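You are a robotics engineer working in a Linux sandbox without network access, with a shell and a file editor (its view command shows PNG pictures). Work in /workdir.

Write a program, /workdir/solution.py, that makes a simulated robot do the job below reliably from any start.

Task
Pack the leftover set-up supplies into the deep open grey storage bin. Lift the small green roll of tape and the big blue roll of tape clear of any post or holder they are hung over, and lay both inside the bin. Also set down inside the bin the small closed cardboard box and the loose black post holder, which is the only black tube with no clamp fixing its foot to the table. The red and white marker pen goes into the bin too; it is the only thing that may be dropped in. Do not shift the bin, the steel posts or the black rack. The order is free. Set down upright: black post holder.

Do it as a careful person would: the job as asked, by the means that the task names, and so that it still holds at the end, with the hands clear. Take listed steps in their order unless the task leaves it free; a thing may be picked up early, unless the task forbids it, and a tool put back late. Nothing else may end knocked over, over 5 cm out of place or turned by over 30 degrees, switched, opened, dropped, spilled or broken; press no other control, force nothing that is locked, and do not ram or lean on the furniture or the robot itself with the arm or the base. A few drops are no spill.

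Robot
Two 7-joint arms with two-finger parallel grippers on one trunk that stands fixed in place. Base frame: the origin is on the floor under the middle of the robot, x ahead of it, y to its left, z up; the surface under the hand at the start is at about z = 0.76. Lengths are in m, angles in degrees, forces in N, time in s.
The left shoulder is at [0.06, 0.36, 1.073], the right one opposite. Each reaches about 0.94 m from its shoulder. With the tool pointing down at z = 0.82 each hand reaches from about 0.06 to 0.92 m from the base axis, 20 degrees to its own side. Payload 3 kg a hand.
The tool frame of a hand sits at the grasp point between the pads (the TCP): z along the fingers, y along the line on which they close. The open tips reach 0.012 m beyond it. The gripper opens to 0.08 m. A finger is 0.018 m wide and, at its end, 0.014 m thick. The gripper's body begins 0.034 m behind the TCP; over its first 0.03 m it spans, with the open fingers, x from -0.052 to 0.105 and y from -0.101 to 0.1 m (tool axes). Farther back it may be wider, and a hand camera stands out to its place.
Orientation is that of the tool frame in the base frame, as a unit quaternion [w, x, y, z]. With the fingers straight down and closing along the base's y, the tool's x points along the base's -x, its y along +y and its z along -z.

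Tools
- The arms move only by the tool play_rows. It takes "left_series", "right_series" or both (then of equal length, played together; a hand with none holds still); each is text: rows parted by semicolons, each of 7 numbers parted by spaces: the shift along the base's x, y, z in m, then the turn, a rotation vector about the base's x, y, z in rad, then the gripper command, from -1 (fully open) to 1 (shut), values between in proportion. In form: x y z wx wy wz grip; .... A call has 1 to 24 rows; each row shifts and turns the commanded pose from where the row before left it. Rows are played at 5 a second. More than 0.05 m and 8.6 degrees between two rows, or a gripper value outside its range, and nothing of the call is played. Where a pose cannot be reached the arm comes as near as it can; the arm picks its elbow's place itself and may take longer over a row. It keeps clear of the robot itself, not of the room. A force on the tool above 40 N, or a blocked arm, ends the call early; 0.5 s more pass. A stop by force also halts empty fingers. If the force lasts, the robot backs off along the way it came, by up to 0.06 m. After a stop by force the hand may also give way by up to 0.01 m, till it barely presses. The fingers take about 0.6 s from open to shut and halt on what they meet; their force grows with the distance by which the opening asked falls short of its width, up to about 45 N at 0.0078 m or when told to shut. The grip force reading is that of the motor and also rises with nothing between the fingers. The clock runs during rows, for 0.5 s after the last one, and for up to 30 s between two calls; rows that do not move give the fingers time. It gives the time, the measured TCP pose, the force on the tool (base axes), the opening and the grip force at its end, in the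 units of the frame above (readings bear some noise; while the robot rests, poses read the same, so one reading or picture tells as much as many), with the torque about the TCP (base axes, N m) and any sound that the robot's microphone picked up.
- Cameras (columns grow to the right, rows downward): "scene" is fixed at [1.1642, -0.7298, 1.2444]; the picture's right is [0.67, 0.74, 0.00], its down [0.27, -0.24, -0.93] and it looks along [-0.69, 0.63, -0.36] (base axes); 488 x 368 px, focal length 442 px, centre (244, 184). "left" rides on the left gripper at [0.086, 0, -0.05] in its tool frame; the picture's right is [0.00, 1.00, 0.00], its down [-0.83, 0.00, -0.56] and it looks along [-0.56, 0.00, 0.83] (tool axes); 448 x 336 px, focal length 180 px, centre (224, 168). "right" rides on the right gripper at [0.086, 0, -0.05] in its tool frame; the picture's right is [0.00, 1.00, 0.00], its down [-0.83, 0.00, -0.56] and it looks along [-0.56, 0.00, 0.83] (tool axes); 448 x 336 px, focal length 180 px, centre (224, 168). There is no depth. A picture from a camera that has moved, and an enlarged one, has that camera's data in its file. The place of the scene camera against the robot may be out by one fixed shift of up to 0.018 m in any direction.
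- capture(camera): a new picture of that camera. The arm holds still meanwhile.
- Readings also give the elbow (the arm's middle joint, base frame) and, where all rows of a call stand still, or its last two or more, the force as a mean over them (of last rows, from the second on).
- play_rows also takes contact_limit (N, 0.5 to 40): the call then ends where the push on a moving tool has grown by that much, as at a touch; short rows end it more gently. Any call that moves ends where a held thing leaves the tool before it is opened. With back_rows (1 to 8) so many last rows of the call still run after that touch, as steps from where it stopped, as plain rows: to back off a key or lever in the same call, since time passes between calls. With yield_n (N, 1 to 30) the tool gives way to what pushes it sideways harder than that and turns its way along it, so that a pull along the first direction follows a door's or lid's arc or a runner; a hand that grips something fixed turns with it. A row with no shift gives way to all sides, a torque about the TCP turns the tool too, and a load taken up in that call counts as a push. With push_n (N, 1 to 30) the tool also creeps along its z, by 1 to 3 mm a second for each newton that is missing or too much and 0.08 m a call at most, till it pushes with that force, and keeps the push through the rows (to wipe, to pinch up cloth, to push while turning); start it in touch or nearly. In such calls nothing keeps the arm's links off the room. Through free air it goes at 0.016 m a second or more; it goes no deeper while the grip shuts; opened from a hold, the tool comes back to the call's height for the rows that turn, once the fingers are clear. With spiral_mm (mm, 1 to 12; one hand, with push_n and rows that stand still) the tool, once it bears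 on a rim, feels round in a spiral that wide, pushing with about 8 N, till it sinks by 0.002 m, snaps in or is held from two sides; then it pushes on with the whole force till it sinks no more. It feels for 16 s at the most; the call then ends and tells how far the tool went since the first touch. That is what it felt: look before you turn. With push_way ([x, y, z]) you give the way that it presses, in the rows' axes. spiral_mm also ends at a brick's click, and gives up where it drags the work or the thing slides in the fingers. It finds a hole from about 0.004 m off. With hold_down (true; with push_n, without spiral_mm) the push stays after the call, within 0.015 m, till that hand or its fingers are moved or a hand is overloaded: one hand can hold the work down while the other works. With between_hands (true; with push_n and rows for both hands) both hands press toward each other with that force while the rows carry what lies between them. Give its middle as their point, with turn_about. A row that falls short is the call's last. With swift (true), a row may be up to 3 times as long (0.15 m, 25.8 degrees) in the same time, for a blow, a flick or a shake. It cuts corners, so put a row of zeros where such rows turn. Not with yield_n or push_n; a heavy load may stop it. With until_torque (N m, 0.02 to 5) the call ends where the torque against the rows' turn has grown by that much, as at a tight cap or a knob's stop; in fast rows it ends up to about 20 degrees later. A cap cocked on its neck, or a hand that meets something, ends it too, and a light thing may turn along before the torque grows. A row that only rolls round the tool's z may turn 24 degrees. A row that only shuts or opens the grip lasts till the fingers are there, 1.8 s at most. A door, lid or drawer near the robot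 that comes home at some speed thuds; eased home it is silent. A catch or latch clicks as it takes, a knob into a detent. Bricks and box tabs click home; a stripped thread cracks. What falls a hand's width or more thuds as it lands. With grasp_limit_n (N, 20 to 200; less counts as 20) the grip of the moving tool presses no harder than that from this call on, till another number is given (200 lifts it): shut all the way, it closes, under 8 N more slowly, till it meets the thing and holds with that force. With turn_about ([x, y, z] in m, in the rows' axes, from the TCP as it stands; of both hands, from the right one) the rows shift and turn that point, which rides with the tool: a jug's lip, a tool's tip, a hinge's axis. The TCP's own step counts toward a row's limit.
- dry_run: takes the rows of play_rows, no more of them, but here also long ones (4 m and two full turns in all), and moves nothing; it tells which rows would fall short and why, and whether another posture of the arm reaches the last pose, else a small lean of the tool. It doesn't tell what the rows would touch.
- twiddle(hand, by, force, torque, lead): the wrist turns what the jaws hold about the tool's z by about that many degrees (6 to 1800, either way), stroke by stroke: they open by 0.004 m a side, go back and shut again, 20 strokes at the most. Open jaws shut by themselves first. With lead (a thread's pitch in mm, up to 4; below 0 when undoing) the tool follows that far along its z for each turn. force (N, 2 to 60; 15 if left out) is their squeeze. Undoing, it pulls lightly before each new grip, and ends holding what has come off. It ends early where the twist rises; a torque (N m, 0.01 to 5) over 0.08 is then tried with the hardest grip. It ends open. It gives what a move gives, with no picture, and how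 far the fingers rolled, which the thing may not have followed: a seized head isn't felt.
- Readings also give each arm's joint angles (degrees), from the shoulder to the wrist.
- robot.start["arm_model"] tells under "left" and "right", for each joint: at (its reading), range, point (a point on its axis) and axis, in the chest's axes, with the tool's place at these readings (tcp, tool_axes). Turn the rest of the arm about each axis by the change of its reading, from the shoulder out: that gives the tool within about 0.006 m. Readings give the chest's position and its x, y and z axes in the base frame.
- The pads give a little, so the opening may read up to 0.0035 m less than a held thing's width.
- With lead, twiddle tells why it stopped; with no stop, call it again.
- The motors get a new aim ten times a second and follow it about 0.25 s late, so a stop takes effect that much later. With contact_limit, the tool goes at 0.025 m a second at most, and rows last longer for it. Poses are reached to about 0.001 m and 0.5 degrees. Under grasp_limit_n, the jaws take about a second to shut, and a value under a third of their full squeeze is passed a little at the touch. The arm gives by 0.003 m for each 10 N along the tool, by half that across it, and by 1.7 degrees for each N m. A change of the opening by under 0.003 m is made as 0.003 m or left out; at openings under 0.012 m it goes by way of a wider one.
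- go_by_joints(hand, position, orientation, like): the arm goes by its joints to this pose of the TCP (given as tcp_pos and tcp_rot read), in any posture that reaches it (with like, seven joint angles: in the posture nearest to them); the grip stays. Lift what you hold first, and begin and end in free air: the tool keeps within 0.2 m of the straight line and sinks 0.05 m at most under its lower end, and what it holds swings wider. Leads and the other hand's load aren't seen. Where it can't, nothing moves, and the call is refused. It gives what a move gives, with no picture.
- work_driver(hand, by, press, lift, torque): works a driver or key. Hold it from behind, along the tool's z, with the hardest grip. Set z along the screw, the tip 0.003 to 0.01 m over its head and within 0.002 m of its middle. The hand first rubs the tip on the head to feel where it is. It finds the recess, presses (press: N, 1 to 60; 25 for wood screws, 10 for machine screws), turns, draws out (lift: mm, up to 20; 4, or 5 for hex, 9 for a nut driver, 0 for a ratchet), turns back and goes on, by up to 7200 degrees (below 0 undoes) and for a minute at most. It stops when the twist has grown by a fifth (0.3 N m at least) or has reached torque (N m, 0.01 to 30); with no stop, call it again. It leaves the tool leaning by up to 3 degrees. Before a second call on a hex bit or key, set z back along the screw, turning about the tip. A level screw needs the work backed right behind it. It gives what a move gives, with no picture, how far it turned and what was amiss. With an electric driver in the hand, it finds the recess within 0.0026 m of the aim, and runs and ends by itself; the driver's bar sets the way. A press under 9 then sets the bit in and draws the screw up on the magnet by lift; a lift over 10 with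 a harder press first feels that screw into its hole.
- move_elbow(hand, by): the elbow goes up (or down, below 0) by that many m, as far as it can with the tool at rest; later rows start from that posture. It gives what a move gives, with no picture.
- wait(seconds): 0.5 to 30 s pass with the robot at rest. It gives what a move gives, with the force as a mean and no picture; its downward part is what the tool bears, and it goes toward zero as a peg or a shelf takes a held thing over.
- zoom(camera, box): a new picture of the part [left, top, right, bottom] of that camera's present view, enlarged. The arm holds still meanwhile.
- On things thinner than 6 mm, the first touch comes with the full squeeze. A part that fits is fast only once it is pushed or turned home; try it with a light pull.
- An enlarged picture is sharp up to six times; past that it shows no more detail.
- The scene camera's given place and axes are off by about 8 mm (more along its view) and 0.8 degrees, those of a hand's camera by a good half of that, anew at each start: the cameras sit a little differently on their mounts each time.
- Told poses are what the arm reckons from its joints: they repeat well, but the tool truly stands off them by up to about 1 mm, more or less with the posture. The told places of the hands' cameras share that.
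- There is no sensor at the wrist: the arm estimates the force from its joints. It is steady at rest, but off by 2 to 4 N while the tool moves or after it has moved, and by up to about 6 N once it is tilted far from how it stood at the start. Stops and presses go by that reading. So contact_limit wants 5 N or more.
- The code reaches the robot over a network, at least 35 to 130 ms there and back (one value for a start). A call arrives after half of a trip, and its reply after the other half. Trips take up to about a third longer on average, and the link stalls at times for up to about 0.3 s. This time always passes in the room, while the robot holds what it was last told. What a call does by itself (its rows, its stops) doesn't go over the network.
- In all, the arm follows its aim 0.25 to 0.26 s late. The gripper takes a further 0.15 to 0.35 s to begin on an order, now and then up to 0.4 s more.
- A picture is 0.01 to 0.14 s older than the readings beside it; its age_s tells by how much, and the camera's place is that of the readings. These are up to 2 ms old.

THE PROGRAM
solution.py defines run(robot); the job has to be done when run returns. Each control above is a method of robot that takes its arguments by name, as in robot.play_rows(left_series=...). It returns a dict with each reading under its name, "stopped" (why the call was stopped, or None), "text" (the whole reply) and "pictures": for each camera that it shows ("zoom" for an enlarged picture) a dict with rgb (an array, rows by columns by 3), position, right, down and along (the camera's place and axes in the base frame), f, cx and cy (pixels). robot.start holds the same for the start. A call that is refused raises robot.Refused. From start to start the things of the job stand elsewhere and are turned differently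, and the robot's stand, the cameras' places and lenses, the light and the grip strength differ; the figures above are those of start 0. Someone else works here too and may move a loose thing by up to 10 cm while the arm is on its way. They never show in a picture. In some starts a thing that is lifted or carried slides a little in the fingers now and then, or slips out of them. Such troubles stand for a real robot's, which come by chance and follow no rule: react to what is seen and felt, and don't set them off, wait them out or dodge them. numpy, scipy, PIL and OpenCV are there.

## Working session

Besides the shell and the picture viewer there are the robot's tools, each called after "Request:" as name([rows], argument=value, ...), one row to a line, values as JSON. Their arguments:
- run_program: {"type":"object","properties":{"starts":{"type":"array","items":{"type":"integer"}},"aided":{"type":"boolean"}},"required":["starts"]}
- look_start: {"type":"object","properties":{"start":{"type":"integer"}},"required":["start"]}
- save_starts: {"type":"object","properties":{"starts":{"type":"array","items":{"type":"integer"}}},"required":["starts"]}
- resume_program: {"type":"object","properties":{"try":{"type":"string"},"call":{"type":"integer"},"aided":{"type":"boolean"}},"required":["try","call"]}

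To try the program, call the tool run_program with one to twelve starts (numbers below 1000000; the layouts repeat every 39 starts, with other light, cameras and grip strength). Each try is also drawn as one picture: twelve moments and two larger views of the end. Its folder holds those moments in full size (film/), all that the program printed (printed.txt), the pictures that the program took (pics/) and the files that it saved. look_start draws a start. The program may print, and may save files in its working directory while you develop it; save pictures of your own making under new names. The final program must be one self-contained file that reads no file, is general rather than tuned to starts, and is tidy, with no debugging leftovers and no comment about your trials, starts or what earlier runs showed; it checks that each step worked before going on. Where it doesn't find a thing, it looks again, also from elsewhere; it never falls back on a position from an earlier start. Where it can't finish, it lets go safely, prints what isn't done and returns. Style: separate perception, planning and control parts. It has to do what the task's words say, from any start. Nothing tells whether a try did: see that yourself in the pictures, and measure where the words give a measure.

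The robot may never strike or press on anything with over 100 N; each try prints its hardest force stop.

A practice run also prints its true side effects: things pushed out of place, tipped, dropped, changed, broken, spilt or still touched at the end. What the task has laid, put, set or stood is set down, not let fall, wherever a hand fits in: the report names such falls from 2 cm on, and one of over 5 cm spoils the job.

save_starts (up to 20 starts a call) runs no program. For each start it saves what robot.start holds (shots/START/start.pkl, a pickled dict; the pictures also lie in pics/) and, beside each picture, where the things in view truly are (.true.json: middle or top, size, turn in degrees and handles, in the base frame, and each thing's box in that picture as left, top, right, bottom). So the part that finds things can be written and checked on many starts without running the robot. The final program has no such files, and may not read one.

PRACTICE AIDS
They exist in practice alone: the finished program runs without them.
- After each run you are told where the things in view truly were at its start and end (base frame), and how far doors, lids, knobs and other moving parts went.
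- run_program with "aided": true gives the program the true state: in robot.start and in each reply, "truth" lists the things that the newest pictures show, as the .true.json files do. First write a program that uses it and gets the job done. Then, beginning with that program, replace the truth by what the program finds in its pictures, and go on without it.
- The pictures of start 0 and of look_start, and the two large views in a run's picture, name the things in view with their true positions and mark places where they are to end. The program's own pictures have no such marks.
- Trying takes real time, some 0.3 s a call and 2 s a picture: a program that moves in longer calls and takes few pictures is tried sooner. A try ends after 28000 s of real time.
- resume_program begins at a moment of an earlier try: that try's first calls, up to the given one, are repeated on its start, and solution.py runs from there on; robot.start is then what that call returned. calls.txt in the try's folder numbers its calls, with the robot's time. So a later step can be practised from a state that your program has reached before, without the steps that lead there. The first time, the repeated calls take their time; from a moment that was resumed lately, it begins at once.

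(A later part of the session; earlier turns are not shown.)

```bash
cd /workdir/dev; ls; wc -l src/*.py; cat src/f_kin.py
```

```text
arm0.py
base.py
build.sh
buildx.sh
cal0.py
cal1.py
cal10.pkl
e1.py
e2.py
e3.py
e4.py
e5.py
ed.py
g1.py
g2.py
g3.py
geo.py
k1.py
k2.py
k3.py
k4.py
k5.py
k6.py
k7.py
l1.py
lib.py
m1.py
m2.py
m3.py
mont.py
p1.py
q1.py
q2.py
q3.py
q3a.txt
q3b.txt
q4.py
q5.py
r1.py
r2.py
r3.py
r4.py
r5.py
r6.py
r7.py
r8.py
src
src_v1
src_v2
src_v3
sumr.py
t1.py
t2.py
t3.py
t4.py
tab.py
v
z_drop.py
z_slip.py
z_stress.py
  114 src/a_geo.py
  209 src/b_shapes.py
  220 src/c_view.py
  207 src/d_find.py
  143 src/e_scene.py
  126 src/f_kin.py
  350 src/g_plan.py
  141 src/h_arm.py
  242 src/i_job.py
   17 src/s_survey.py
   77 src/z_dev.py
 1846 total


# ======================================================================================
# Planning: how an arm stands
# ======================================================================================

@dataclass
class Posture:
    """spare: reach left over; bend: angle between forearm and tool; roll: last joint, from
    mid-range; room: distance from the pillar; low: height of the forearm's lowest point."""
    spare: np.ndarray
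    bend: np.ndarray
    roll: np.ndarray
    elbow: np.ndarray
    room: np.ndarray
    low: np.ndarray

    def strain(self):
        """Nothing for an easy posture, infinite for one that the arm cannot take."""
        able = (self.spare > 0.012) & (self.bend > 14) & (np.abs(self.roll) < 152) & (self.room > 0.008) & (self.low > 0.105)
        strain = 1 - ramp(self.spare, 0.012, 0.04) + 1 - ramp(self.bend, 14, 28) + ramp(np.abs(self.roll), 130, 152)
        return np.where(able, strain + 3 * ramp(self.room, 0.04, 0.008) + 4 * ramp(self.low, 0.14, 0.105), np.inf)


class Kinematics:
    """One arm with its elbow up. The right elbow points inward, away from the pillar that stands
    before the table's right corner."""

    def __init__(self, start, hand):
        self.model = model = {key: np.array(value) for key, value in start["arm_model"][hand].items()}
        self.side, self.elbow_heading = SIDE[hand], {"left": None, "right": 31.0}[hand]
        self.points = points = model["point"] + start["chest position"] - TABLE
        self.tool = frame(model["tcp"] + start["chest position"] - TABLE, model["tool_axes"].T)
        self.shoulder = points[1]
        self.upper, self.fore = norm(points[3] - points[1]), norm(points[5] - points[3])
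        self.crook = np.arccos(abs(model["axis"][4] @ unit(points[5] - points[3])))
        self.upper_crook = np.arccos(abs(model["axis"][2] @ unit(points[3] - points[1])))
        to_tool = self.tool[:3, 3] - points[5]
        self.length = abs(to_tool @ model["axis"][6])
        self.offset = np.sqrt(to_tool @ to_tool - self.length ** 2)
        self.roll_middle = model["range"][6].mean()
        self.pillar, self.caution = np.array([(0.175, -1.0), (0.455, -0.44)]), 0.0

    def place_pillar(self, edge, post=None):
        """Narrow down where the pillar stands, from the table's edge and the post that is screwed to the table."""
        self.pillar[:, 0] = edge - 0.187, edge - 0.103
        if post is not None:
            self.pillar[1, 1] = post[1, 3] - 0.87

    def posture(self, poses):
        """How the arm stands at each of these tool poses."""
        x, y, z, position = np.moveaxis(poses[..., :3, :], -1, 0)
        flange = position - self.length * z - self.shoulder
        forearm, swivel = unit(flange * (1, 1, 0)), 0.0
        for _ in range(8):
            outward = unit(forearm - dot(forearm, z)[..., None] * z)
            wrist = flange - self.offset * outward
            span, along = norm(wrist)[..., None], unit(wrist)
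            corner = np.arccos(np.clip((span ** 2 + self.fore ** 2 - self.upper ** 2) / (2 * span * self.fore), -1, 0.9999))
            middle, radius = span - self.fore * np.cos(corner), self.fore * np.sin(corner)
            leftward = unit(np.cross(UP, along))
            upward = np.cross(along, leftward)
            if self.elbow_heading is not None:
                aside = turned(self.elbow_heading)[:, 1:2]
                upper_arm = along / np.tan(np.arctan2(radius, middle) + self.upper_crook) + np.cos(swivel) * upward
                sine = -(upper_arm @ aside) / (leftward @ aside)
                swivel = np.arcsin(np.clip(sine, -0.5, 0.5))
            across = np.cos(swivel) * upward + np.sin(swivel) * leftward
            forearm = np.cos(corner + self.crook) * along - np.sin(corner + self.crook) * across
        roll = -self.side * heading(vec(-dot(outward, x), dot(outward, y)))
        elbow = middle * along + radius * across
        housing, palm = elbow + 0.075 * np.cross(along, across), flange + (self.length - 0.08) * z
        arm = [(0.058, 0.5 * elbow), (0.058, 0.8 * elbow), (0.04, housing - 0.018 * along), (0.04, housing + 0.018 * along),
               (0.052, (housing + wrist - 0.28 * forearm) / 2), (0.05, wrist + 0.08 * unit(np.cross(forearm, z))),
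               *[(0.06, wrist - back * forearm) for back in (0.28, 0.21, 0.14, 0.07, 0)]]
        hand = [(0.065, flange - 0.02 * z), (0.08, flange + 0.08 * z),
                (0.045, palm + 0.07 * y), (0.045, palm - 0.07 * y), (0.035, palm + 0.085 * x)]
        return Posture(spare=self.upper + self.fore - span[..., 0], bend=np.degrees(np.arccos(dot(forearm, z).clip(-1, 1))),
                       roll=wrap(roll - self.roll_middle), elbow=self.shoulder + elbow, room=self.room(arm + hand),
                       low=self.shoulder[2] + np.min([place[..., 2] - radius for radius, place in arm], 0))

    def room(self, balls):
        """Distance from the pillar of the nearest of some balls, each a radius and a place from the shoulder."""
        radii, places = zip(*balls)
        places = (np.stack(places, -2) + self.shoulder)[..., :2]
        return (norm(places - places.clip(*self.pillar)) - radii).min(-1) - self.caution

    def bearing(self, pose):
        return heading(pose[..., :3, 3] - self.shoulder)

    def joints(self, pose):
        """Joint angles for one tool pose."""
        posture, inward = self.posture(pose), -self.side * self.bearing(pose)
        first = inward if self.elbow_heading is None else self.elbow_heading
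        seed = np.array([first, 25, inward - first, 100, 0, posture.bend, posture.roll + self.roll_middle])

        def misfit(angles):
            turns = unit(self.model["axis"]) * np.radians(angles - self.model["at"])[:, None]
            links = [np.eye(4)]
            for point, rotation in zip(self.points, Rotation.from_rotvec(turns).as_matrix()):
                links.append(links[-1] @ frame(point - rotation @ point, rotation))
            elbow = carry(links[3], self.points[3:4])[0]
            return np.r_[(links[7] @ self.tool - pose)[:3].ravel(), 0.3 * (elbow - posture.elbow),
                         4e-4 * (angles[0] - first), 2e-5 * (angles - seed)]

        low, high = self.model["range"].T
        return least_squares(misfit, np.clip(seed, low + 1, high - 1), bounds=(low, high), x_scale=30, max_nfev=60).x

    def route(self, start, goal):
        """Waypoints from start to goal, the hand turning the way that the last joint allows.
        A steeply tilted hand makes the way nearly upright."""
        first, last = (angles_of(pose).clip((-180, -30, -30), (180, 30, 30)) for pose in (start, goal))
        ends = frame([start[:3, 3], goal[:3, 3]], aim(*np.transpose([first, last])))
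        turn = np.diff(self.side * self.posture(ends).roll + self.bearing(ends))[0]
        last[0] = first[0] + turn + wrap(last[0] - first[0] - turn)
        count = 4 * int(max(norm(goal[:3, 3] - start[:3, 3]) / 0.22, abs(last[0] - first[0]) / 90) + 1) + 1
        path = frame(np.linspace(start[:3, 3], goal[:3, 3], count), aim(*np.linspace(first, last, count).T))
        shortfall = np.maximum(0.03 - self.posture(path).spare, 0)
        path = shifted(path, unit((self.shoulder - path[:, :3, 3]) * (1, 1, 0)) * shortfall[:, None])
        detour = np.zeros(count)
        for _ in range(10):
            detour += 0.03 * (self.posture(shifted(path, vec(0, detour, 0))).room < 0.015)
        path = shifted(path, vec(0, ndimage.maximum_filter1d(detour, 3), 0))
        stops = ndimage.maximum_filter1d((self.posture(path).room < 0.04) | (detour > 0), 3) | (np.arange(count) % 4 == 0)
        stops[[0, -1]] = apart(ends[0], start) > 0.005, apart(ends[1], goal) > 0.005
        return [*path[stops], goal]
```

```bash
cd /workdir/dev; cat src/a_geo.py src/b_shapes.py; cat k7.py
```

```text
"""Packs two rolls of tape, a post holder, a box and a marker pen into a storage bin.

Parts: geometry and models, perception, planning, control.
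Poses are 4x4 matrices in the base frame, with heights counted from the table top.
Lengths are in metres and angles in degrees.
"""
from contextlib import contextmanager
from dataclasses import dataclass, field
from functools import cache, cached_property, partial

import cv2
import numpy as np
from scipy import ndimage
from scipy.optimize import least_squares
from scipy.spatial.transform import Rotation

TABLE = np.array([0.0, 0.0, 0.76])
UP = np.array([0.0, 0.0, 1.0])
SIDE = {"left": 1, "right": -1}


# ======================================================================================
# Geometry
# ======================================================================================

def frame(position=(0, 0, 0), rotation=np.eye(3)):
    """Pose, or stack of poses, from positions and rotation matrices."""
    position = np.asarray(position, float)
    pose = np.zeros(np.broadcast_shapes(position.shape[:-1], rotation.shape[:-2]) + (4, 4))
    pose[..., :3, :3], pose[..., :3, 3], pose[..., 3, 3] = rotation, position, 1
    return pose


def vec(*parts):
    return np.stack(np.broadcast_arrays(*parts), -1).astype(float)


def grid(*axes):
    """Every combination of the given values, one flat array for each axis."""
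    return [a.ravel() for a in np.meshgrid(*axes, indexing="ij")]


def turned(yaw=0, about_x=0, about_y=0):
    return Rotation.from_euler("ZXY", vec(yaw, about_x, about_y), degrees=True).as_matrix()


def aim(yaw, tilt=0, roll=0):
    """Tool rotation: fingers down, tilt raising the camera, roll raising the +y finger."""
    return turned(yaw, roll, np.add(tilt, 180))


def angles_of(pose):
    """Yaw, tilt and roll of a tool pose, as aim() takes them."""
    yaw, roll, tilt = Rotation.from_matrix(pose[..., :3, :3]).as_euler("ZXY", degrees=True).T
    return vec(yaw, wrap(tilt - 180), roll)


def carry(pose, points):
    """Points given in a pose's own axes, in the axes that the pose is given in."""
    return points @ np.swapaxes(pose[..., :3, :3], -1, -2) + pose[..., None, :3, 3]


def shifted(pose, by):
    return frame(pose[..., :3, 3] + by, pose[..., :3, :3])


def at_height(pose, height):
    return shifted(pose, UP * (height - pose[..., 2:3, 3]))


def nudged(pose, twist):
    """A pose shifted by the first three numbers and turned about its origin by a rotation vector."""
    return frame(pose[:3, 3] + twist[..., :3], Rotation.from_rotvec(twist[..., 3:]).as_matrix() @ pose[:3, :3])


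def twist_to(goal, pose):
    """The six numbers by which a pose has to be nudged to come to a goal."""
    return np.r_[goal[:3, 3] - pose[:3, 3], Rotation.from_matrix(goal[:3, :3] @ pose[:3, :3].T).as_rotvec()]


def apart(first, second):
    """How far two poses of a thing differ: the larger shift of two points on its z axis."""
    return norm(carry(first - second, vec(0, 0, [-0.04, 0.04]))).max()


def inverse(pose):
    return np.linalg.inv(pose)


def wrap(value, period=360):
    return (value + period / 2) % period - period / 2


def norm(vectors):
    return np.linalg.norm(vectors, axis=-1)


def dot(first, second):
    return np.sum(first * second, -1)


def unit(vectors):
    return vectors / (norm(vectors)[..., None] + 1e-12)


def slant(axis):
    """Angle between an axis and the vertical."""
    return np.degrees(np.arccos(np.clip(np.abs(axis[..., 2]), 0, 1)))


def heading(axis):
    return np.degrees(np.arctan2(axis[..., 1], axis[..., 0]))


# ======================================================================================
# Models of the things
# ======================================================================================

def polyline(*corners, step=0.005):
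    """Points along straight edges, each as position and direction."""
    corners = np.array(corners, float)
    pieces = []
    for first, last in zip(corners, corners[1:]):
        count = int(norm(last - first) / step) + 1
        points = first + (np.arange(count)[:, None] + 0.5) / count * (last - first)
        pieces.append(np.stack([points, np.broadcast_to(unit(last - first), points.shape)], 1))
    return np.vstack(pieces)


def circle(radius, height, step=0.004):
    angle = np.linspace(0, 2 * np.pi, int(2 * np.pi * radius / step) + 6, endpoint=False)
    cosine, sine = np.cos(angle), np.sin(angle)
    return np.stack([vec(radius * cosine, radius * sine, height), vec(-sine, cosine, 0)], 1)


def move_edges(pose, edges):
    return np.stack([carry(pose, edges[:, 0]), edges[:, 1] @ pose[:3, :3].T], 1)


class Block:
    def __init__(self, x, y, z):
        self.low, self.high = np.array([x, y, z], float).T

    def contains(self, points, grow=0.0):
        return ((points >= self.low - grow) & (points <= self.high + grow)).all(-1)

    def corners(self):
        return vec(*grid(*zip(self.low, self.high)))

    def edges(self, eye):
        corners = self.corners()
        return np.vstack([polyline(corners[i], corners[i | bit]) for i in range(8) for bit in (1, 2, 4) if not i & bit])


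class Tube:
    """A rod or tube along the z axis of its pose; rings are further circles on its ends."""

    def __init__(self, radius, ends, bore=0.0, rings=(), pose=np.eye(4)):
        self.radius, self.ends, self.bore, self.pose = radius, ends, bore, pose
        self.radii = [r for r in (radius, bore, *rings) if r]

    def contains(self, points, grow=0.0):
        local = (points - self.pose[:3, 3]) @ self.pose[:3, :3]
        radial, along = norm(local[..., :2]), local[..., 2]
        solid = (radial <= self.radius + grow) & (along >= self.ends[0] - grow) & (along <= self.ends[1] + grow)
        return solid & (radial >= self.bore - grow) if self.bore else solid

    def corners(self):
        return carry(self.pose, np.vstack([circle(self.radius, end)[:, 0] for end in self.ends]))

    def edges(self, eye):
        eye = (eye - self.pose[:3, 3]) @ self.pose[:3, :3]
        edges = [circle(radius, end) for radius in self.radii for end in self.ends]
        if norm(eye[:2]) > self.radius:
            grazing = np.arctan2(eye[1], eye[0]) + np.array([-1, 1]) * np.arccos(self.radius / norm(eye[:2]))
            edges += [polyline(*vec(self.radius * np.cos(a), self.radius * np.sin(a), self.ends), step=0.004)
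                      for a in grazing]
        return move_edges(self.pose, np.vstack(edges))


@dataclass(eq=False)
class Shape:
    """A rigid thing. paint: points of it that show a colour; rests: its poses on a level top,
    each with the yaw after which it looks the same; lines: its edges, if not those of its parts;
    bevel: how far inside its sides its edges show."""
    name: str
    parts: list
    paint: list = field(default_factory=list)
    rests: list = field(default_factory=list)
    lines: np.ndarray = None
    bevel: float = 0.0

    def contains(self, points, grow=0.0):
        return np.any([part.contains(points, grow) for part in self.parts], 0)

    @cached_property
    def corners(self):
        return np.vstack([part.corners() for part in self.parts])

    @cached_property
    def skin(self):
        """Points about 2 mm apart all over the surface."""
        points = []
        for part in self.parts:
            low, high = part.corners().min(0), part.corners().max(0)
            box = vec(*grid(*[np.linspace(a, b, int((b - a) / 0.002) + 2) for a, b in zip(low, high)]))
            points += [box[part.contains(box, 3e-4) & ~part.contains(box, -0.0015)], part.corners()]
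        return np.vstack(points)

    @cached_property
    def probes(self):
        """Fewer points, dense only along the edges."""
        return np.vstack([self.skin[::11], self.corners, *[part.edges(UP)[:, 0] for part in self.parts]])

    def level(self, pose, lying=False):
        """The smallest turn that brings the thing from this pose to the attitude in which it is packed,
        or else onto its side."""
        axes = pose[:3, :3].T
        if lying or self is MARKER:
            top = unit(UP - axes[2] * axes[2, 2])
        else:
            top = axes[np.argmax(np.abs(axes[:, 2]))] if self is BOX else axes[2]
            top = top if self is HOLDER or top[2] > 0 else -top
        return Rotation.from_rotvec(unit(np.cross(top, UP)) * np.arccos(min(top[2], 1))).as_matrix()

    def hides(self, points, eye):
        """Which of these points it covers from an eye, both given in its own axes."""
        steps = np.r_[np.arange(0.001, 0.04, 0.001), np.arange(0.04, 0.2, 0.002)]
        return self.contains(points[:, None] + unit(eye - points)[:, None] * steps[:, None], -2e-4).any(1)

    def edges(self, pose, eye):
        """The edges that show from an eye, in the thing's own axes."""
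        eye = (eye - pose[:3, 3]) @ pose[:3, :3]
        edges = np.vstack([part.edges(eye) for part in self.parts]) if self.lines is None else self.lines
        edges = edges[np.abs(dot(edges[:, 1], unit(eye - edges[:, 0]))) < 0.95]
        edges = edges[~self.hides(edges[:, 0], eye)]
        edges[:, 0, :2] *= 1 - self.bevel / self.corners[:, :2].max(0)
        return edges


def rest(height, period, about_x=0, about_y=0, spin=0):
    return frame((0, 0, height), turned(0, about_x, about_y) @ turned(spin)), period


def tape(name, colour, radius, bore, core, width):
    face = circle((radius + core) / 2, 0, step=0.012)[:, 0]
    return Shape(name, [Tube(radius, (-width / 2, width / 2), bore, [core])],
                 [(colour, face + UP * width / 2)], [rest(width / 2, 0)])


def bin_shape():
    """The origin is under the middle; x runs across it, and y from the low front wall to the back."""
    half, long, high, sill = 0.075, 0.1175, 0.125, 0.069
    parts = [Block((-0.069, 0.069), (-0.11, 0.11), (0, BIN_FLOOR)),
             Block((-half, half), (0.112, long), (0, high)), Block((-half, half), (-long, -0.112), (0, sill))]
    lines = [polyline((-half, -long, high), (-half, long, high), (half, long, high), (half, -long, high)),
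             polyline((-0.072, -0.112, high), (-0.072, 0.11, high)), polyline((0.072, -0.112, high), (0.072, 0.11, high)),
             polyline((-0.062, -long, sill), (0.062, -long, sill))]
    for x, y, z in ((0.069, 0.11, BIN_FLOOR), (0.072, 0.1135, 0)):
        lines.append(polyline((-x, -y, z), (-x, y, z), (x, y, z), (x, -y, z), (-x, -y, z), step=0.01))
    for side in (-1, 1):
        parts += [Block(sorted((side * 0.0712, side * half)), (-long, long), (0.04, high)),
                  Block(sorted((side * 0.0695, side * 0.0725)), (-0.113, 0.113), (0, 0.04)),
                  Block(sorted((side * 0.063, side * half)), (-long, -0.112), (sill, high))]
        lines += [polyline((side * 0.072, end * 0.1135, 0), (side * half, end * long, high), step=0.01) for end in (-1, 1)]
    floor = vec(*grid([-0.055, 0, 0.055], np.linspace(-0.095, 0.095, 5), BIN_FLOOR))
    return Shape("bin", parts, [("solid", floor)], [rest(0, 360)], np.vstack(lines))


BIN_FLOOR = 0.004
BIN = bin_shape()
BLUE = tape("blue tape", "blue", 0.056, 0.038, 0.041, 0.025)
GREEN = tape("green tape", "green", 0.031, 0.0165, 0.019, 0.019)
GREEN.rests.append(rest(0.024, 360, about_x=20))
BOX = Shape("box", [Block((-0.0425, 0.0425), (-0.03, 0.03), (-0.025, 0.025))],
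            [("card", vec(*grid([-0.034, 0, 0.034], [-0.022, 0, 0.022], [0.025])))],
            [rest(0.025, 180), rest(0.03, 180, about_x=90), rest(0.0425, 180, about_y=90)], bevel=0.0012)
HOLDER = Shape("post holder",
               [Tube(0.0122, (-0.03, 0.035), 0.0063), Tube(0.016, (-0.035, -0.03)),
                Tube(0.008, (0.017, 0.027), pose=frame((0, 0, 0.023), turned(about_y=90)))],
               [("black", np.vstack([circle(0.007, z, 0.02)[::2, 0] for z in (0, 0.017, 0.035)] + [vec([0.02, 0.023], 0, 0.023)]))],
               [rest(0.035, 360), rest(0.0142, 360, 0, 93, 100), rest(0.0142, 360, 0, 93, -100),
                rest(0.021, 360, 0, 79), rest(0.028, 360, 0, 55)])
MARKER = Shape("marker pen",
               [Tube(0.0083, (-0.0675, -0.06)), Tube(0.0083, (-0.06, 0.02)), Tube(0.0088, (0.02, 0.0675))],
               [("red", vec(0, 0, np.r_[-0.064, np.linspace(0.028, 0.062, 5)])),
                ("white", vec(0, 0, np.linspace(-0.052, 0.012, 6)))],
               [rest(0.0088, 360, about_y=90)])


POST = Shape("post", [Tube(0.007, (0, 0.088))])


def prism(first, second):
    """Points on the solid between two sets of 2 x 2 corners: dense on its edges, sparse on its faces."""
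    corners = np.array([first, second], float).reshape(2, 2, 2, 3)
    last = np.array([int(norm(np.diff(corners, axis=axis)).max() / 0.004) + 1 for axis in range(3)])
    index = np.indices(last + 1).reshape(3, -1).T
    ends = (index == 0) | (index == last)
    keep = (ends.sum(1) >= 2) | (ends.any(1) & (ends | (index % 2 == 0) & (index.sum(1, keepdims=True) % 4 < 2)).all(1))
    return vec(*[ndimage.map_coordinates(corners[..., k], (index[keep] / last).T, order=1) for k in range(3)])


def slab(x, y, z):
    return vec(*grid(x, y, z))


@cache
def hand_points(gap):
    """Points on the hand in its tool axes: fingers, body, camera with its bracket, and wrist."""
    near, waist = gap / 2, slab([-0.024, 0.024], [-0.102, 0.102], -0.044)
    knuckle = slab([-0.0105, 0.0105], [near, near + 0.026], -0.024)
    finger = np.vstack([prism(slab([-0.009, 0.009], [near, near + 0.014], 0.012), knuckle), knuckle - 0.01 * UP])
    camera_x, camera_z = [0.097, 0.1105, 0.078, 0.091], [-0.0495, -0.0685, -0.063, -0.082]
    return np.vstack([
        finger, finger * (1, -1, 1),
        prism(slab([-0.021, 0.021], [-0.096, 0.096], -0.034), waist),
        prism(waist, slab([-0.033, 0.033], [-0.102, 0.102], -0.11)),
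        prism(slab([-0.052, -0.03], [-0.017, 0.017], -0.046), slab([-0.052, -0.03], [-0.017, 0.017], -0.084)),
        prism(slab([-0.04, 0.04], [-0.09, 0], -0.1), slab([-0.04, 0.04], [-0.09, 0], -0.14))[::2],
        prism(vec(camera_x, -0.013, camera_z), vec(camera_x, 0.013, camera_z)),
        *[np.linspace((0.03, y, -0.0895), (0.083, y, -0.068), 30) for y in (-0.005, 0.005)],
        *[circle(0.045 if z > -0.18 else 0.06, z, 0.007)[:, 0] for z in np.arange(-0.1, -0.27, -0.015)]])
from lib import *
R=Run('017_start93'); rng=np.random.default_rng(0)
for h,K in R.K.items():
    K.place_pillar(.41,frame((.7,.38,0)))
    n=0; bad=0; q5=[]
    while n<150:
        p=frame((rng.uniform(.43,.8),rng.uniform(-.6,.6),.035),aim(rng.uniform(-180,180),rng.choice([-44,-38,57,63,52,-33,35])))
        if not np.isfinite(max(K.posture(p).strain(),K.posture(at_height(p,CRUISE)).strain())): continue
        n+=1
        for w in K.route(frame((.55,SIDE[h]*.15,CRUISE),aim(0,12)),at_height(p,CRUISE)):
            q=K.joints(w); links=[np.eye(4)]
            for pt,ro in zip(K.points,Rotation.from_rotvec(unit(K.model['axis'])*np.radians(q-K.model['at'])[:,None]).as_matrix()): links.append(links[-1]@frame(pt-ro@pt,ro))
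            e=abs(links[7]@K.tool-w).max(); de=norm(carry(links[3],K.points[3:4])[0]-K.posture(w).elbow); q5.append(q[4])
            if e>.004 or de>.03: bad+=1; print(h,w[:3,3].round(2),angles_of(w).round(),q.round(),round(e,3),round(de,3),'bend %.0f'%K.posture(w).bend)
    print(h,'bad',bad,'of',len(q5),np.percentile(np.abs(q5),[50,90,99,100]).round())
```

```bash
cd /workdir/dev; cat src/g_plan.py
```

```text
# ======================================================================================
# Planning: room on the table, grips and places
# ======================================================================================

OPEN = 0.08
RELEASE = 0.009
DRAG_GAP = 0.016
CRUISE = 0.23
ABOVE_ALL = 0.14
CAMERA_AT = np.array([0.086, 0, -0.05])
UNPROVEN_COST = 8
STACKING_COST = 12
REGRIP_COST = 25


class Terrain:
    """Heights around a level origin, in its axes, on a grid of 1 mm."""

    HALF = 450

    def __init__(self, origin, things, clutter=None, without=None):
        self.origin, self.grown = origin, {}
        axis = np.arange(-self.HALF, self.HALF) / 1000
        self.heights = np.zeros((len(axis), len(axis)), np.float32)
        if clutter is not None:
            self.heights.flat = clutter.heights()[cell_of(carry(origin, vec(*grid(axis, axis, 0))))]
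        skins = {shape: carry(inverse(origin) @ pose, shape.skin) for shape, pose in things}
        for skin in skins.values():
            footprint = cv2.convexHull(np.int32(np.rint(skin[:, 1::-1] * 1000) + self.HALF))
            cv2.fillConvexPoly(self.heights, footprint, 0)
            cv2.polylines(self.heights, [footprint], True, 0, 12)
        skins.pop(without, None)
        for skin in skins.values():
            skin = skin[np.abs(skin[:, :2]).max(1) < axis[-1]]
            np.maximum.at(self.heights.ravel(), self.index(skin + self.HALF / 1000), np.float32(skin[:, 2]))
        self.heights[self.heights > BIN_FLOOR + 0.001] += 0.0015

    def index(self, points):
        return np.rint(points[..., :2] * 1000).astype(np.int32) @ np.int32([2 * self.HALF, 1])

    def depths(self, points, spots, margin):
        """How far under the surface each of a body's points lies, with the body over each spot."""
        if margin not in self.grown:
            self.grown[margin] = cv2.dilate(self.heights, disc(margin, 0.001)).ravel()
        cells = self.index(spots + self.HALF / 1000)[:, None] + self.index(points)
        return self.grown[margin].take(cells, mode="clip") - np.float32(points[:, 2])

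    def lowest(self, points, spots, margin):
        """For each spot, how low a body made of these points can be brought straight down over it."""
        return self.depths(points, spots, margin).max(1)

    def blocks(self, tool, gap, margin):
        """The share of the hand that cannot come straight down with it to this pose."""
        points = carry(inverse(self.origin) @ tool, hand_points(round(gap, 3)))
        return np.mean(self.depths(points, np.zeros((1, 2)), margin) > -0.0005)

    def room(self, spots):
        """Distance from each spot to the nearest thing."""
        return ndimage.distance_transform_edt(self.heights == 0).take(self.index(spots + self.HALF / 1000)) / 1000


def opening_for(width):
    return min(width + 0.02, OPEN)


def grips(shape, pose):
    """Tool poses that hold a thing, each with the width between the pads and a cost."""
    level = shape.level(pose)

    def around(direction, position, rotation):
        return frame(pose[:3, 3], level.T @ turned(heading(direction))) @ frame(position, rotation)

    if shape is GREEN:
        yaw, tilt = grid(np.arange(0, 360, 15), [16, 8, 24, 0])
        return around(level[2], (0, 0, 0.01), aim(yaw, tilt)), 0.062, np.abs(tilt - 12) / 40
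    if shape is BLUE:
        yaw, side, tilt = grid(np.arange(0, 360, 15), [-1, 1], [14, 22, 4])
        position = turned(yaw)[..., 1] * 0.047 * side[:, None] + 0.012 * UP
        return around(level[2], position, aim(yaw, tilt)), 0.018, np.abs(tilt - 14) / 40
    if shape is MARKER:
        yaw, along, tilt, roll = grid([0, 180], [0, -0.015, 0.015, -0.03, 0.03], [0, 12, 25, 35], [0, -10, 10])
        position = vec(along, 0, 0.005 + tilt / 1e4 * (tilt < 30) + np.abs(roll) / 3300)
        cost = np.abs(along) / 0.02 + tilt / 20 + np.abs(roll) / 6
        return around(pose[:3, 2], position, aim(yaw, tilt, roll)), 0.0166, cost
    if shape is BOX:
        corners = BOX.corners @ (level @ pose[:3, :3]).T
        edge = max((corners[4] - corners[0], corners[2] - corners[0]), key=lambda e: norm(e[:2]))
        half = (corners @ turned(heading(edge))).max(0)
        yaw, along, tilt = grid([0, 90, 180, 270], [0, -0.012, 0.012, -0.024, 0.024], [14, 4, 22, 32, 42])
        width = 2 * np.where(yaw % 180, half[0], half[1])
        position = turned(yaw)[..., 0] * along[:, None] + (half[2] - 0.006) * UP
        cost = np.where(width < 0.07, np.abs(along) / 0.03 + np.abs(tilt - 14) / 20, np.inf)
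        return around(edge, position, aim(yaw, tilt)), width, cost
    if pose[2, 2] < 0.8:
        return fallen_holder_grips(pose)
    yaw, tilt = grid([0, 180, 90, 270, -15, 15, 165, 195], [12, 5, 20])
    over_knob = yaw % 180 == 90
    cost = np.abs(wrap(yaw, 90)) / 30 + np.abs(tilt - 12) / 30
    return pose @ frame(vec(0.007 * over_knob, 0, 0.026), aim(yaw, tilt)), np.where(over_knob, 0.039, 0.0244), cost


def fallen_holder_grips(pose):
    """Grips of the tube between foot and knob. Only those from well towards its top end can stand it up."""
    axis = pose[:3, 2]
    yaw, tilt = grid([0, 180], [52, 46, 33, 20, 5, -12, -27, -33])
    flat = frame(pose[:3, 3], HOLDER.level(pose, lying=True).T @ turned(heading(axis)))
    stands = np.where(yaw == 0, tilt > 40, tilt < -25)
    return flat @ frame((-0.005, 0, 0.005), aim(yaw, tilt)), 0.0244, np.where(stands, 52 - np.abs(tilt), 160 + np.abs(tilt)) / 20


def turning_grips(shape, pose):
    """Grips askew across a rod that lies: closing the fingers turns it into line with them."""
    skew, yaw, tilt = grid([-55, -40, -25, 25, 40, 55], [0, 180], [0, 12, 25, 35, 45])
    tools = frame(pose[:3, 3] + 0.008 * UP, aim(heading(pose[:3, 2]) + yaw + skew, tilt))
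    skew = np.radians(np.abs(skew))
    return tools, 2 * shape.parts[0].radius / np.cos(skew) + 0.02 * np.tan(skew), 3 * skew + tilt / 30


@dataclass
class Pick:
    cost: float = np.inf
    hand: str = None
    tool: np.ndarray = None
    width: float = 0.0
    cramped: bool = True


@dataclass
class Look:
    cost: float = np.inf
    hand: str = None
    tools: list = ()


@dataclass
class Drag:
    cost: float = np.inf
    hand: str = None
    tool: np.ndarray = None
    shift: np.ndarray = None


@dataclass
class Place:
    """Where the tool lets go, where the thing comes to rest, and how wide the fingers open."""
    cost: float = np.inf
    tool: np.ndarray = None
    rest: np.ndarray = None
    opening: float = OPEN


def cheapest(*options):
    return min(options, key=lambda option: option.cost)


class Placing:
    """Ways to set down a thing that is held as it is, with the tool at the given pose.
    hardship gives a cost for tool poses."""

    LEANS = {HOLDER: ([0], [0]), BOX: ([-6, 0, 6], [-16, -8, 0, 8, 16]), MARKER: ([-12, 0, 12], [0]),
             BLUE: ([-8, 0, 8, 16], [-18, -9, 0, 9, 18]), GREEN: ([-8, 0, 8, 16], [-27, -18, -9, 0, 9, 18, 27])}

    def __init__(self, shape, pose, tool, width, terrain, hardship, lying=False):
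        self.shape, self.held, self.terrain, self.hardship = shape, inverse(tool) @ pose, terrain, hardship
        self.level = angles_of(frame(rotation=shape.level(pose, lying) @ tool[:3, :3])) * (0, 1, 1)
        self.standing = shape is HOLDER and not lying
        under_knob = self.standing and inverse(self.held)[2, 3] < 0.015
        self.opening = OPEN if under_knob else min(width + RELEASE, OPEN)
        self.hand = hand_points(round(self.opening, 3)) - self.held[:3, 3]
        self.body = shape.probes @ self.held[:3, :3].T

    def in_bin(self):
        """The hand fits into the bin only lengthwise; the pen is let go across it."""
        if not -25 < self.level[1] < 60 or abs(self.level[2]) > 45:
            return Place()
        yaws = np.add.outer([0, 180], [-9, 0, 9]).ravel() + 90 * (self.shape is MARKER)
        spots = vec(*grid(np.arange(-0.056, 0.057, 0.004), np.arange(-0.096, 0.097, 0.004)))
        place = self.best(yaws, self.LEANS[self.shape], spots, self.slot)
        for step in (1.0, 0.5) if place.tool is not None else ():
            tool = inverse(self.terrain.origin) @ place.tool
            yaw, tilt, roll = angles_of(tool) - self.level
            leans = [np.unique(np.clip(angle + step * np.array([-4, 0, 4]), min(span), max(span)).round(1))
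                     for angle, span in zip((tilt, roll), self.LEANS[self.shape])]
            spots = (tool @ self.held)[:2, 3].round(3) + 0.002 * step * vec(*grid(range(-3, 4), range(-3, 4)))
            place = cheapest(place, self.best(yaw + step * np.array([-4, 0, 4]), leans, spots, self.slot))
        return place

    def slot(self, spots, body):
        """The tapes lie one within the other at the back, so that holder and box have the front."""
        across, along = np.abs(spots[:, 0]), spots[:, 1]
        if self.shape is HOLDER:
            beside = np.where(spots[:, 0] > 0, across + body[:, 0].min(), across - body[:, 0].max())
            return np.maximum(0.033 - beside, 0) / 0.004 + np.abs(along + 0.07) / 0.01
        if self.shape is BOX:
            return np.abs(across - 0.02) / 0.02 + np.abs(along + 0.06) / 0.03
        if self.shape is MARKER:
            return across / 0.03 + np.abs(along - 0.042) / 0.01
        return np.maximum(across - 0.009, 0) / 0.0015 + np.maximum(0.033 - along, 0) / 0.003

    def on_table(self, edge):
        """A roomy place on the table, not far from the bin."""
        spots = vec(*grid(*[np.arange(-0.3, 0.31, 0.02)] * 2))
        room = self.terrain.room(spots)
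        free = (room > 0.03) & (carry(self.terrain.origin, vec(*spots.T, 0))[:, 0] > edge + 0.05)
        costs = 8 * ramp(room, 0.15, 0.03) + norm(spots) / 0.2
        return self.best(np.arange(0, 360, 30), ([0], [0]), spots[free], lambda *_: costs[free])

    def best(self, yaws, leans, spots, wish):
        """The best place with one of these yaws and leans of the hand, on one of these spots."""
        options = [option for yaw in yaws for option in self.options(yaw, leans, spots, wish)]
        tools, rests, costs = map(np.concatenate, zip(*options))
        possible = np.isfinite(costs)
        if not possible.any():
            return Place()
        tools, rests = self.terrain.origin @ tools[possible], self.terrain.origin @ rests[possible]
        costs = costs[possible] + self.hardship(tools)
        return cheapest(Place(), Place(costs.min(), tools[costs.argmin()], rests[costs.argmin()], self.opening))

    def options(self, yaw, leans, spots, wish):
        """Tool poses, resting poses and costs on the best spots, for each lean."""
        flat, lowest = aim(yaw, *self.level[1:]), self.terrain.lowest
        height, cost = self.resting(self.body @ flat.T, spots)
        cost = cost + wish(spots, self.body @ flat.T)
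        best = np.argsort(cost)[:min(120, np.isfinite(cost).sum())]
        spots, height, cost = spots[best], height[best], cost[best]
        for tilt, roll in zip(*grid(*leans)):
            rotation = aim(*self.level + (yaw, tilt, roll))
            hand = self.hand @ rotation.T
            hand = hand[hand[:, 2] < 0.14]
            touch = lowest(self.body @ rotation.T, spots, 0.002)
            stop = np.maximum(lowest(hand, spots, 0.002) + 0.001, touch)
            tight = ramp(lowest(hand, spots, 0.004) - stop, 0, 0.02)
            yield (frame(vec(*spots.T, stop) - rotation @ self.held[:3, 3], rotation),
                   frame(vec(*spots.T, height), flat @ self.held[:3, :3]),
                   cost + self.fall_cost(stop - height, stop - touch) + tight + (abs(tilt) + abs(roll)) / 40)

    def resting(self, body, spots):
        """Height of the thing's middle at rest on each spot, and a cost for lying on or close to others."""
        height, roomy = self.terrain.lowest(body, spots, 0.002), self.terrain.lowest(body, spots, 0.005)
        raised = height + body[:, 2].min() - BIN_FLOOR
        if self.shape is MARKER:
            return height, np.where(raised < 0.056, (roomy > height + 0.01) + raised / 0.03, np.inf)
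        stacked = np.where((raised < 0.056) & (self.shape is not HOLDER), STACKING_COST + raised / 0.01, np.inf)
        return height, np.where(raised < 0.002, 1.5 * (roomy > height + 0.002), stacked)

    def fall_cost(self, sinking, drop):
        """sinking: how far the thing's middle comes down once let go; drop: how far before it touches."""
        if self.shape is MARKER:
            return sinking / 0.03
        if self.standing:
            return np.where(drop < 0.002, 0, np.inf)
        cost = (np.maximum(sinking, 0) + drop) / 0.01 + np.maximum(sinking - 0.02, 0) / 0.004
        return np.where(sinking < 0.04, cost, np.inf)


class Planner:
    def __init__(self, scene, arms):
        self.scene, self.arms, self.failures = scene, arms, []

    def hardship(self, hand, tools):
        """Strain of the arm at these poses and above them, and a cost for repeating what has failed."""
        posture = self.arms[hand].posture
        cost = np.maximum(posture(tools).strain(), posture(at_height(tools, CRUISE)).strain())
        return cost + sum(4 * (np.abs((tools - failed) * (1, 1, 1, 40)).max((-1, -2)) < 0.15) for failed in self.failures)

    def placing(self, hand, shape, pose, tool, width, lying=False):
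        """A holder is laid down only where it can be taken again from near its top end."""
        def hardship(tools):
            cost = self.hardship(hand, tools)
            if lying:
                poses = tools @ inverse(tool) @ pose
                cost += np.minimum(*[self.hardship(hand, frame(poses[:, :3, 3], aim(heading(poses[:, :3, 2]) + yaw, tilt)))
                                     for yaw, tilt in ((0, 52), (180, -33))])
            return cost

        terrain = Terrain(self.scene.poses[BIN], self.scene.things(), self.scene.clutter, shape)
        return Placing(shape, pose, tool, width, terrain, hardship, lying)

    def picks(self, shape, grips_of):
        """All of some grips that the hands can take. The clutter's heights are only an upper bound, so
        a grip that reaches a little way into them is dear, but not ruled out."""
        pose, things = self.scene.poses[shape], self.scene.things()
        origin = frame(pose[:3, 3] * (1, 1, 0))
        known, others = Terrain(origin, things), Terrain(origin, things, self.scene.clutter, shape)
        tools, widths, costs = grips_of(shape, pose)
        widths = np.broadcast_to(widths, costs.shape)
        costs = {hand: costs + np.abs(angles_of(tools)[:, 2]) / 10 + self.hardship(hand, tools) for hand in self.arms}
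        for index in np.flatnonzero(np.isfinite(np.minimum(*costs.values()))):
            tool, gap = tools[index], opening_for(widths[index])
            blocked = np.array([others.blocks(tool, gap, margin) for margin in (0.004, 0.007, 0.012, 0.02)])
            if blocked[0] < 0.15 and not known.blocks(tool, gap, 0.002):
                tight = UNPROVEN_COST * (blocked[0] > 0) + 30 * blocked[0] + 0.6 * np.count_nonzero(blocked)
                yield from (Pick(costs[hand][index] + tight, hand, tool, widths[index], blocked[0] > 0) for hand in self.arms)

    def pick(self, shape):
        """The hand and grip with which a thing is best picked up and then set down in the bin."""
        pose, best, tried = self.scene.poses[shape], Pick(), {}
        for pick in sorted(self.picks(shape, grips), key=lambda option: option.cost):
            if pick.cost + 1 >= best.cost:
                break
            held = inverse(pick.tool) @ pose
            key = pick.hand, *np.rint(held[:3, 3] / 0.002), *np.rint(np.abs(held[:3, 2]) * 20)
            if key not in tried:
                tried[key] = self.placing(pick.hand, shape, pose, pick.tool, pick.width).in_bin().cost
            pick.cost += min(tried[key], REGRIP_COST)
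            best = cheapest(best, pick)
        return best

    def turn(self, shape):
        """How a rod that lies so that no hand fits across it is turned where it lies."""
        lies = shape in (HOLDER, MARKER) and slant(self.scene.poses[shape][:3, 2]) > 60
        return cheapest(Pick(), *self.picks(shape, turning_grips)) if lies else Pick()

    def drag(self, shape):
        """How the fingertips, pressed on top of a thing that is hemmed in, draw it into the open."""
        pose, best = self.scene.poses[shape], Drag()
        terrain = Terrain(frame(pose[:3, 3] * (1, 1, 0)), self.scene.things(), self.scene.clutter, shape)
        body = shape.probes @ pose[:3, :3].T
        way, length = grid(np.arange(0, 360, 15), [0.03, 0.05, 0.07, 0.1])
        shifts = turned(way)[..., 0] * length[:, None]
        rubs = np.max([terrain.lowest(body, part * shifts[:, :2], 0.002) for part in (0.3, 0.6, 1)], 0) > pose[2, 3] + 0.003
        costs = 20 * ramp(terrain.room(shifts[:, :2]), 0.13, 0.03) + length / 0.03
        costs[rubs | (pose[0, 3] + shifts[:, 0] < self.scene.clutter.edge + 0.04)] = np.inf
        shift = shifts[costs.argmin()]
        yaw, tilt = grid(np.arange(0, 360, 15), [0, 10, -10])
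        for tool, lean in zip(frame(pose[:3, 3] + UP * (body[:, 2].max() + 0.015), aim(yaw, tilt)), np.abs(tilt)):
            ends = np.stack([tool, shifted(tool, shift)])
            tight = [any(terrain.blocks(end, DRAG_GAP, margin) for end in ends) for margin in (0.004, 0.012, 0.02)]
            for hand in () if tight[0] else self.arms:
                cost = costs.min() + sum(tight) + lean / 10 + self.hardship(hand, ends).max()
                best = cheapest(best, Drag(cost, hand, tool, shift))
        return best

    def look(self, hand, point, start):
        """Three tool poses from which the hand's camera sees a point on the table from different sides."""
        yaw, tilt, standoff = grid(np.arange(0, 360, 20), [8, 18, 28], [0.13, 0.08, 0.03, -0.03, -0.1])
        rotation = aim(yaw, tilt)
        position = point - turned(yaw)[..., 0] * standoff[:, None] - rotation @ CAMERA_AT
        tools = frame(vec(position[:, 0], position[:, 1], CRUISE), rotation)
        posture = self.arms[hand].posture(tools)
        costs = posture.strain() + (0.13 - standoff) / 0.05 + np.abs(tilt - 18) / 40
        chosen, total = [], 0
        for _ in range(3):
            chosen.append(costs.argmin())
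            total += costs.min()
            costs = costs + 6 * ramp(np.abs(wrap(yaw - yaw[chosen[-1]])), 115, 40)
        chosen.sort(key=posture.roll.take, reverse=bool(self.arms[hand].posture(start).roll > 0))
        return cheapest(Look(), Look(total, hand, tools[chosen]))
```

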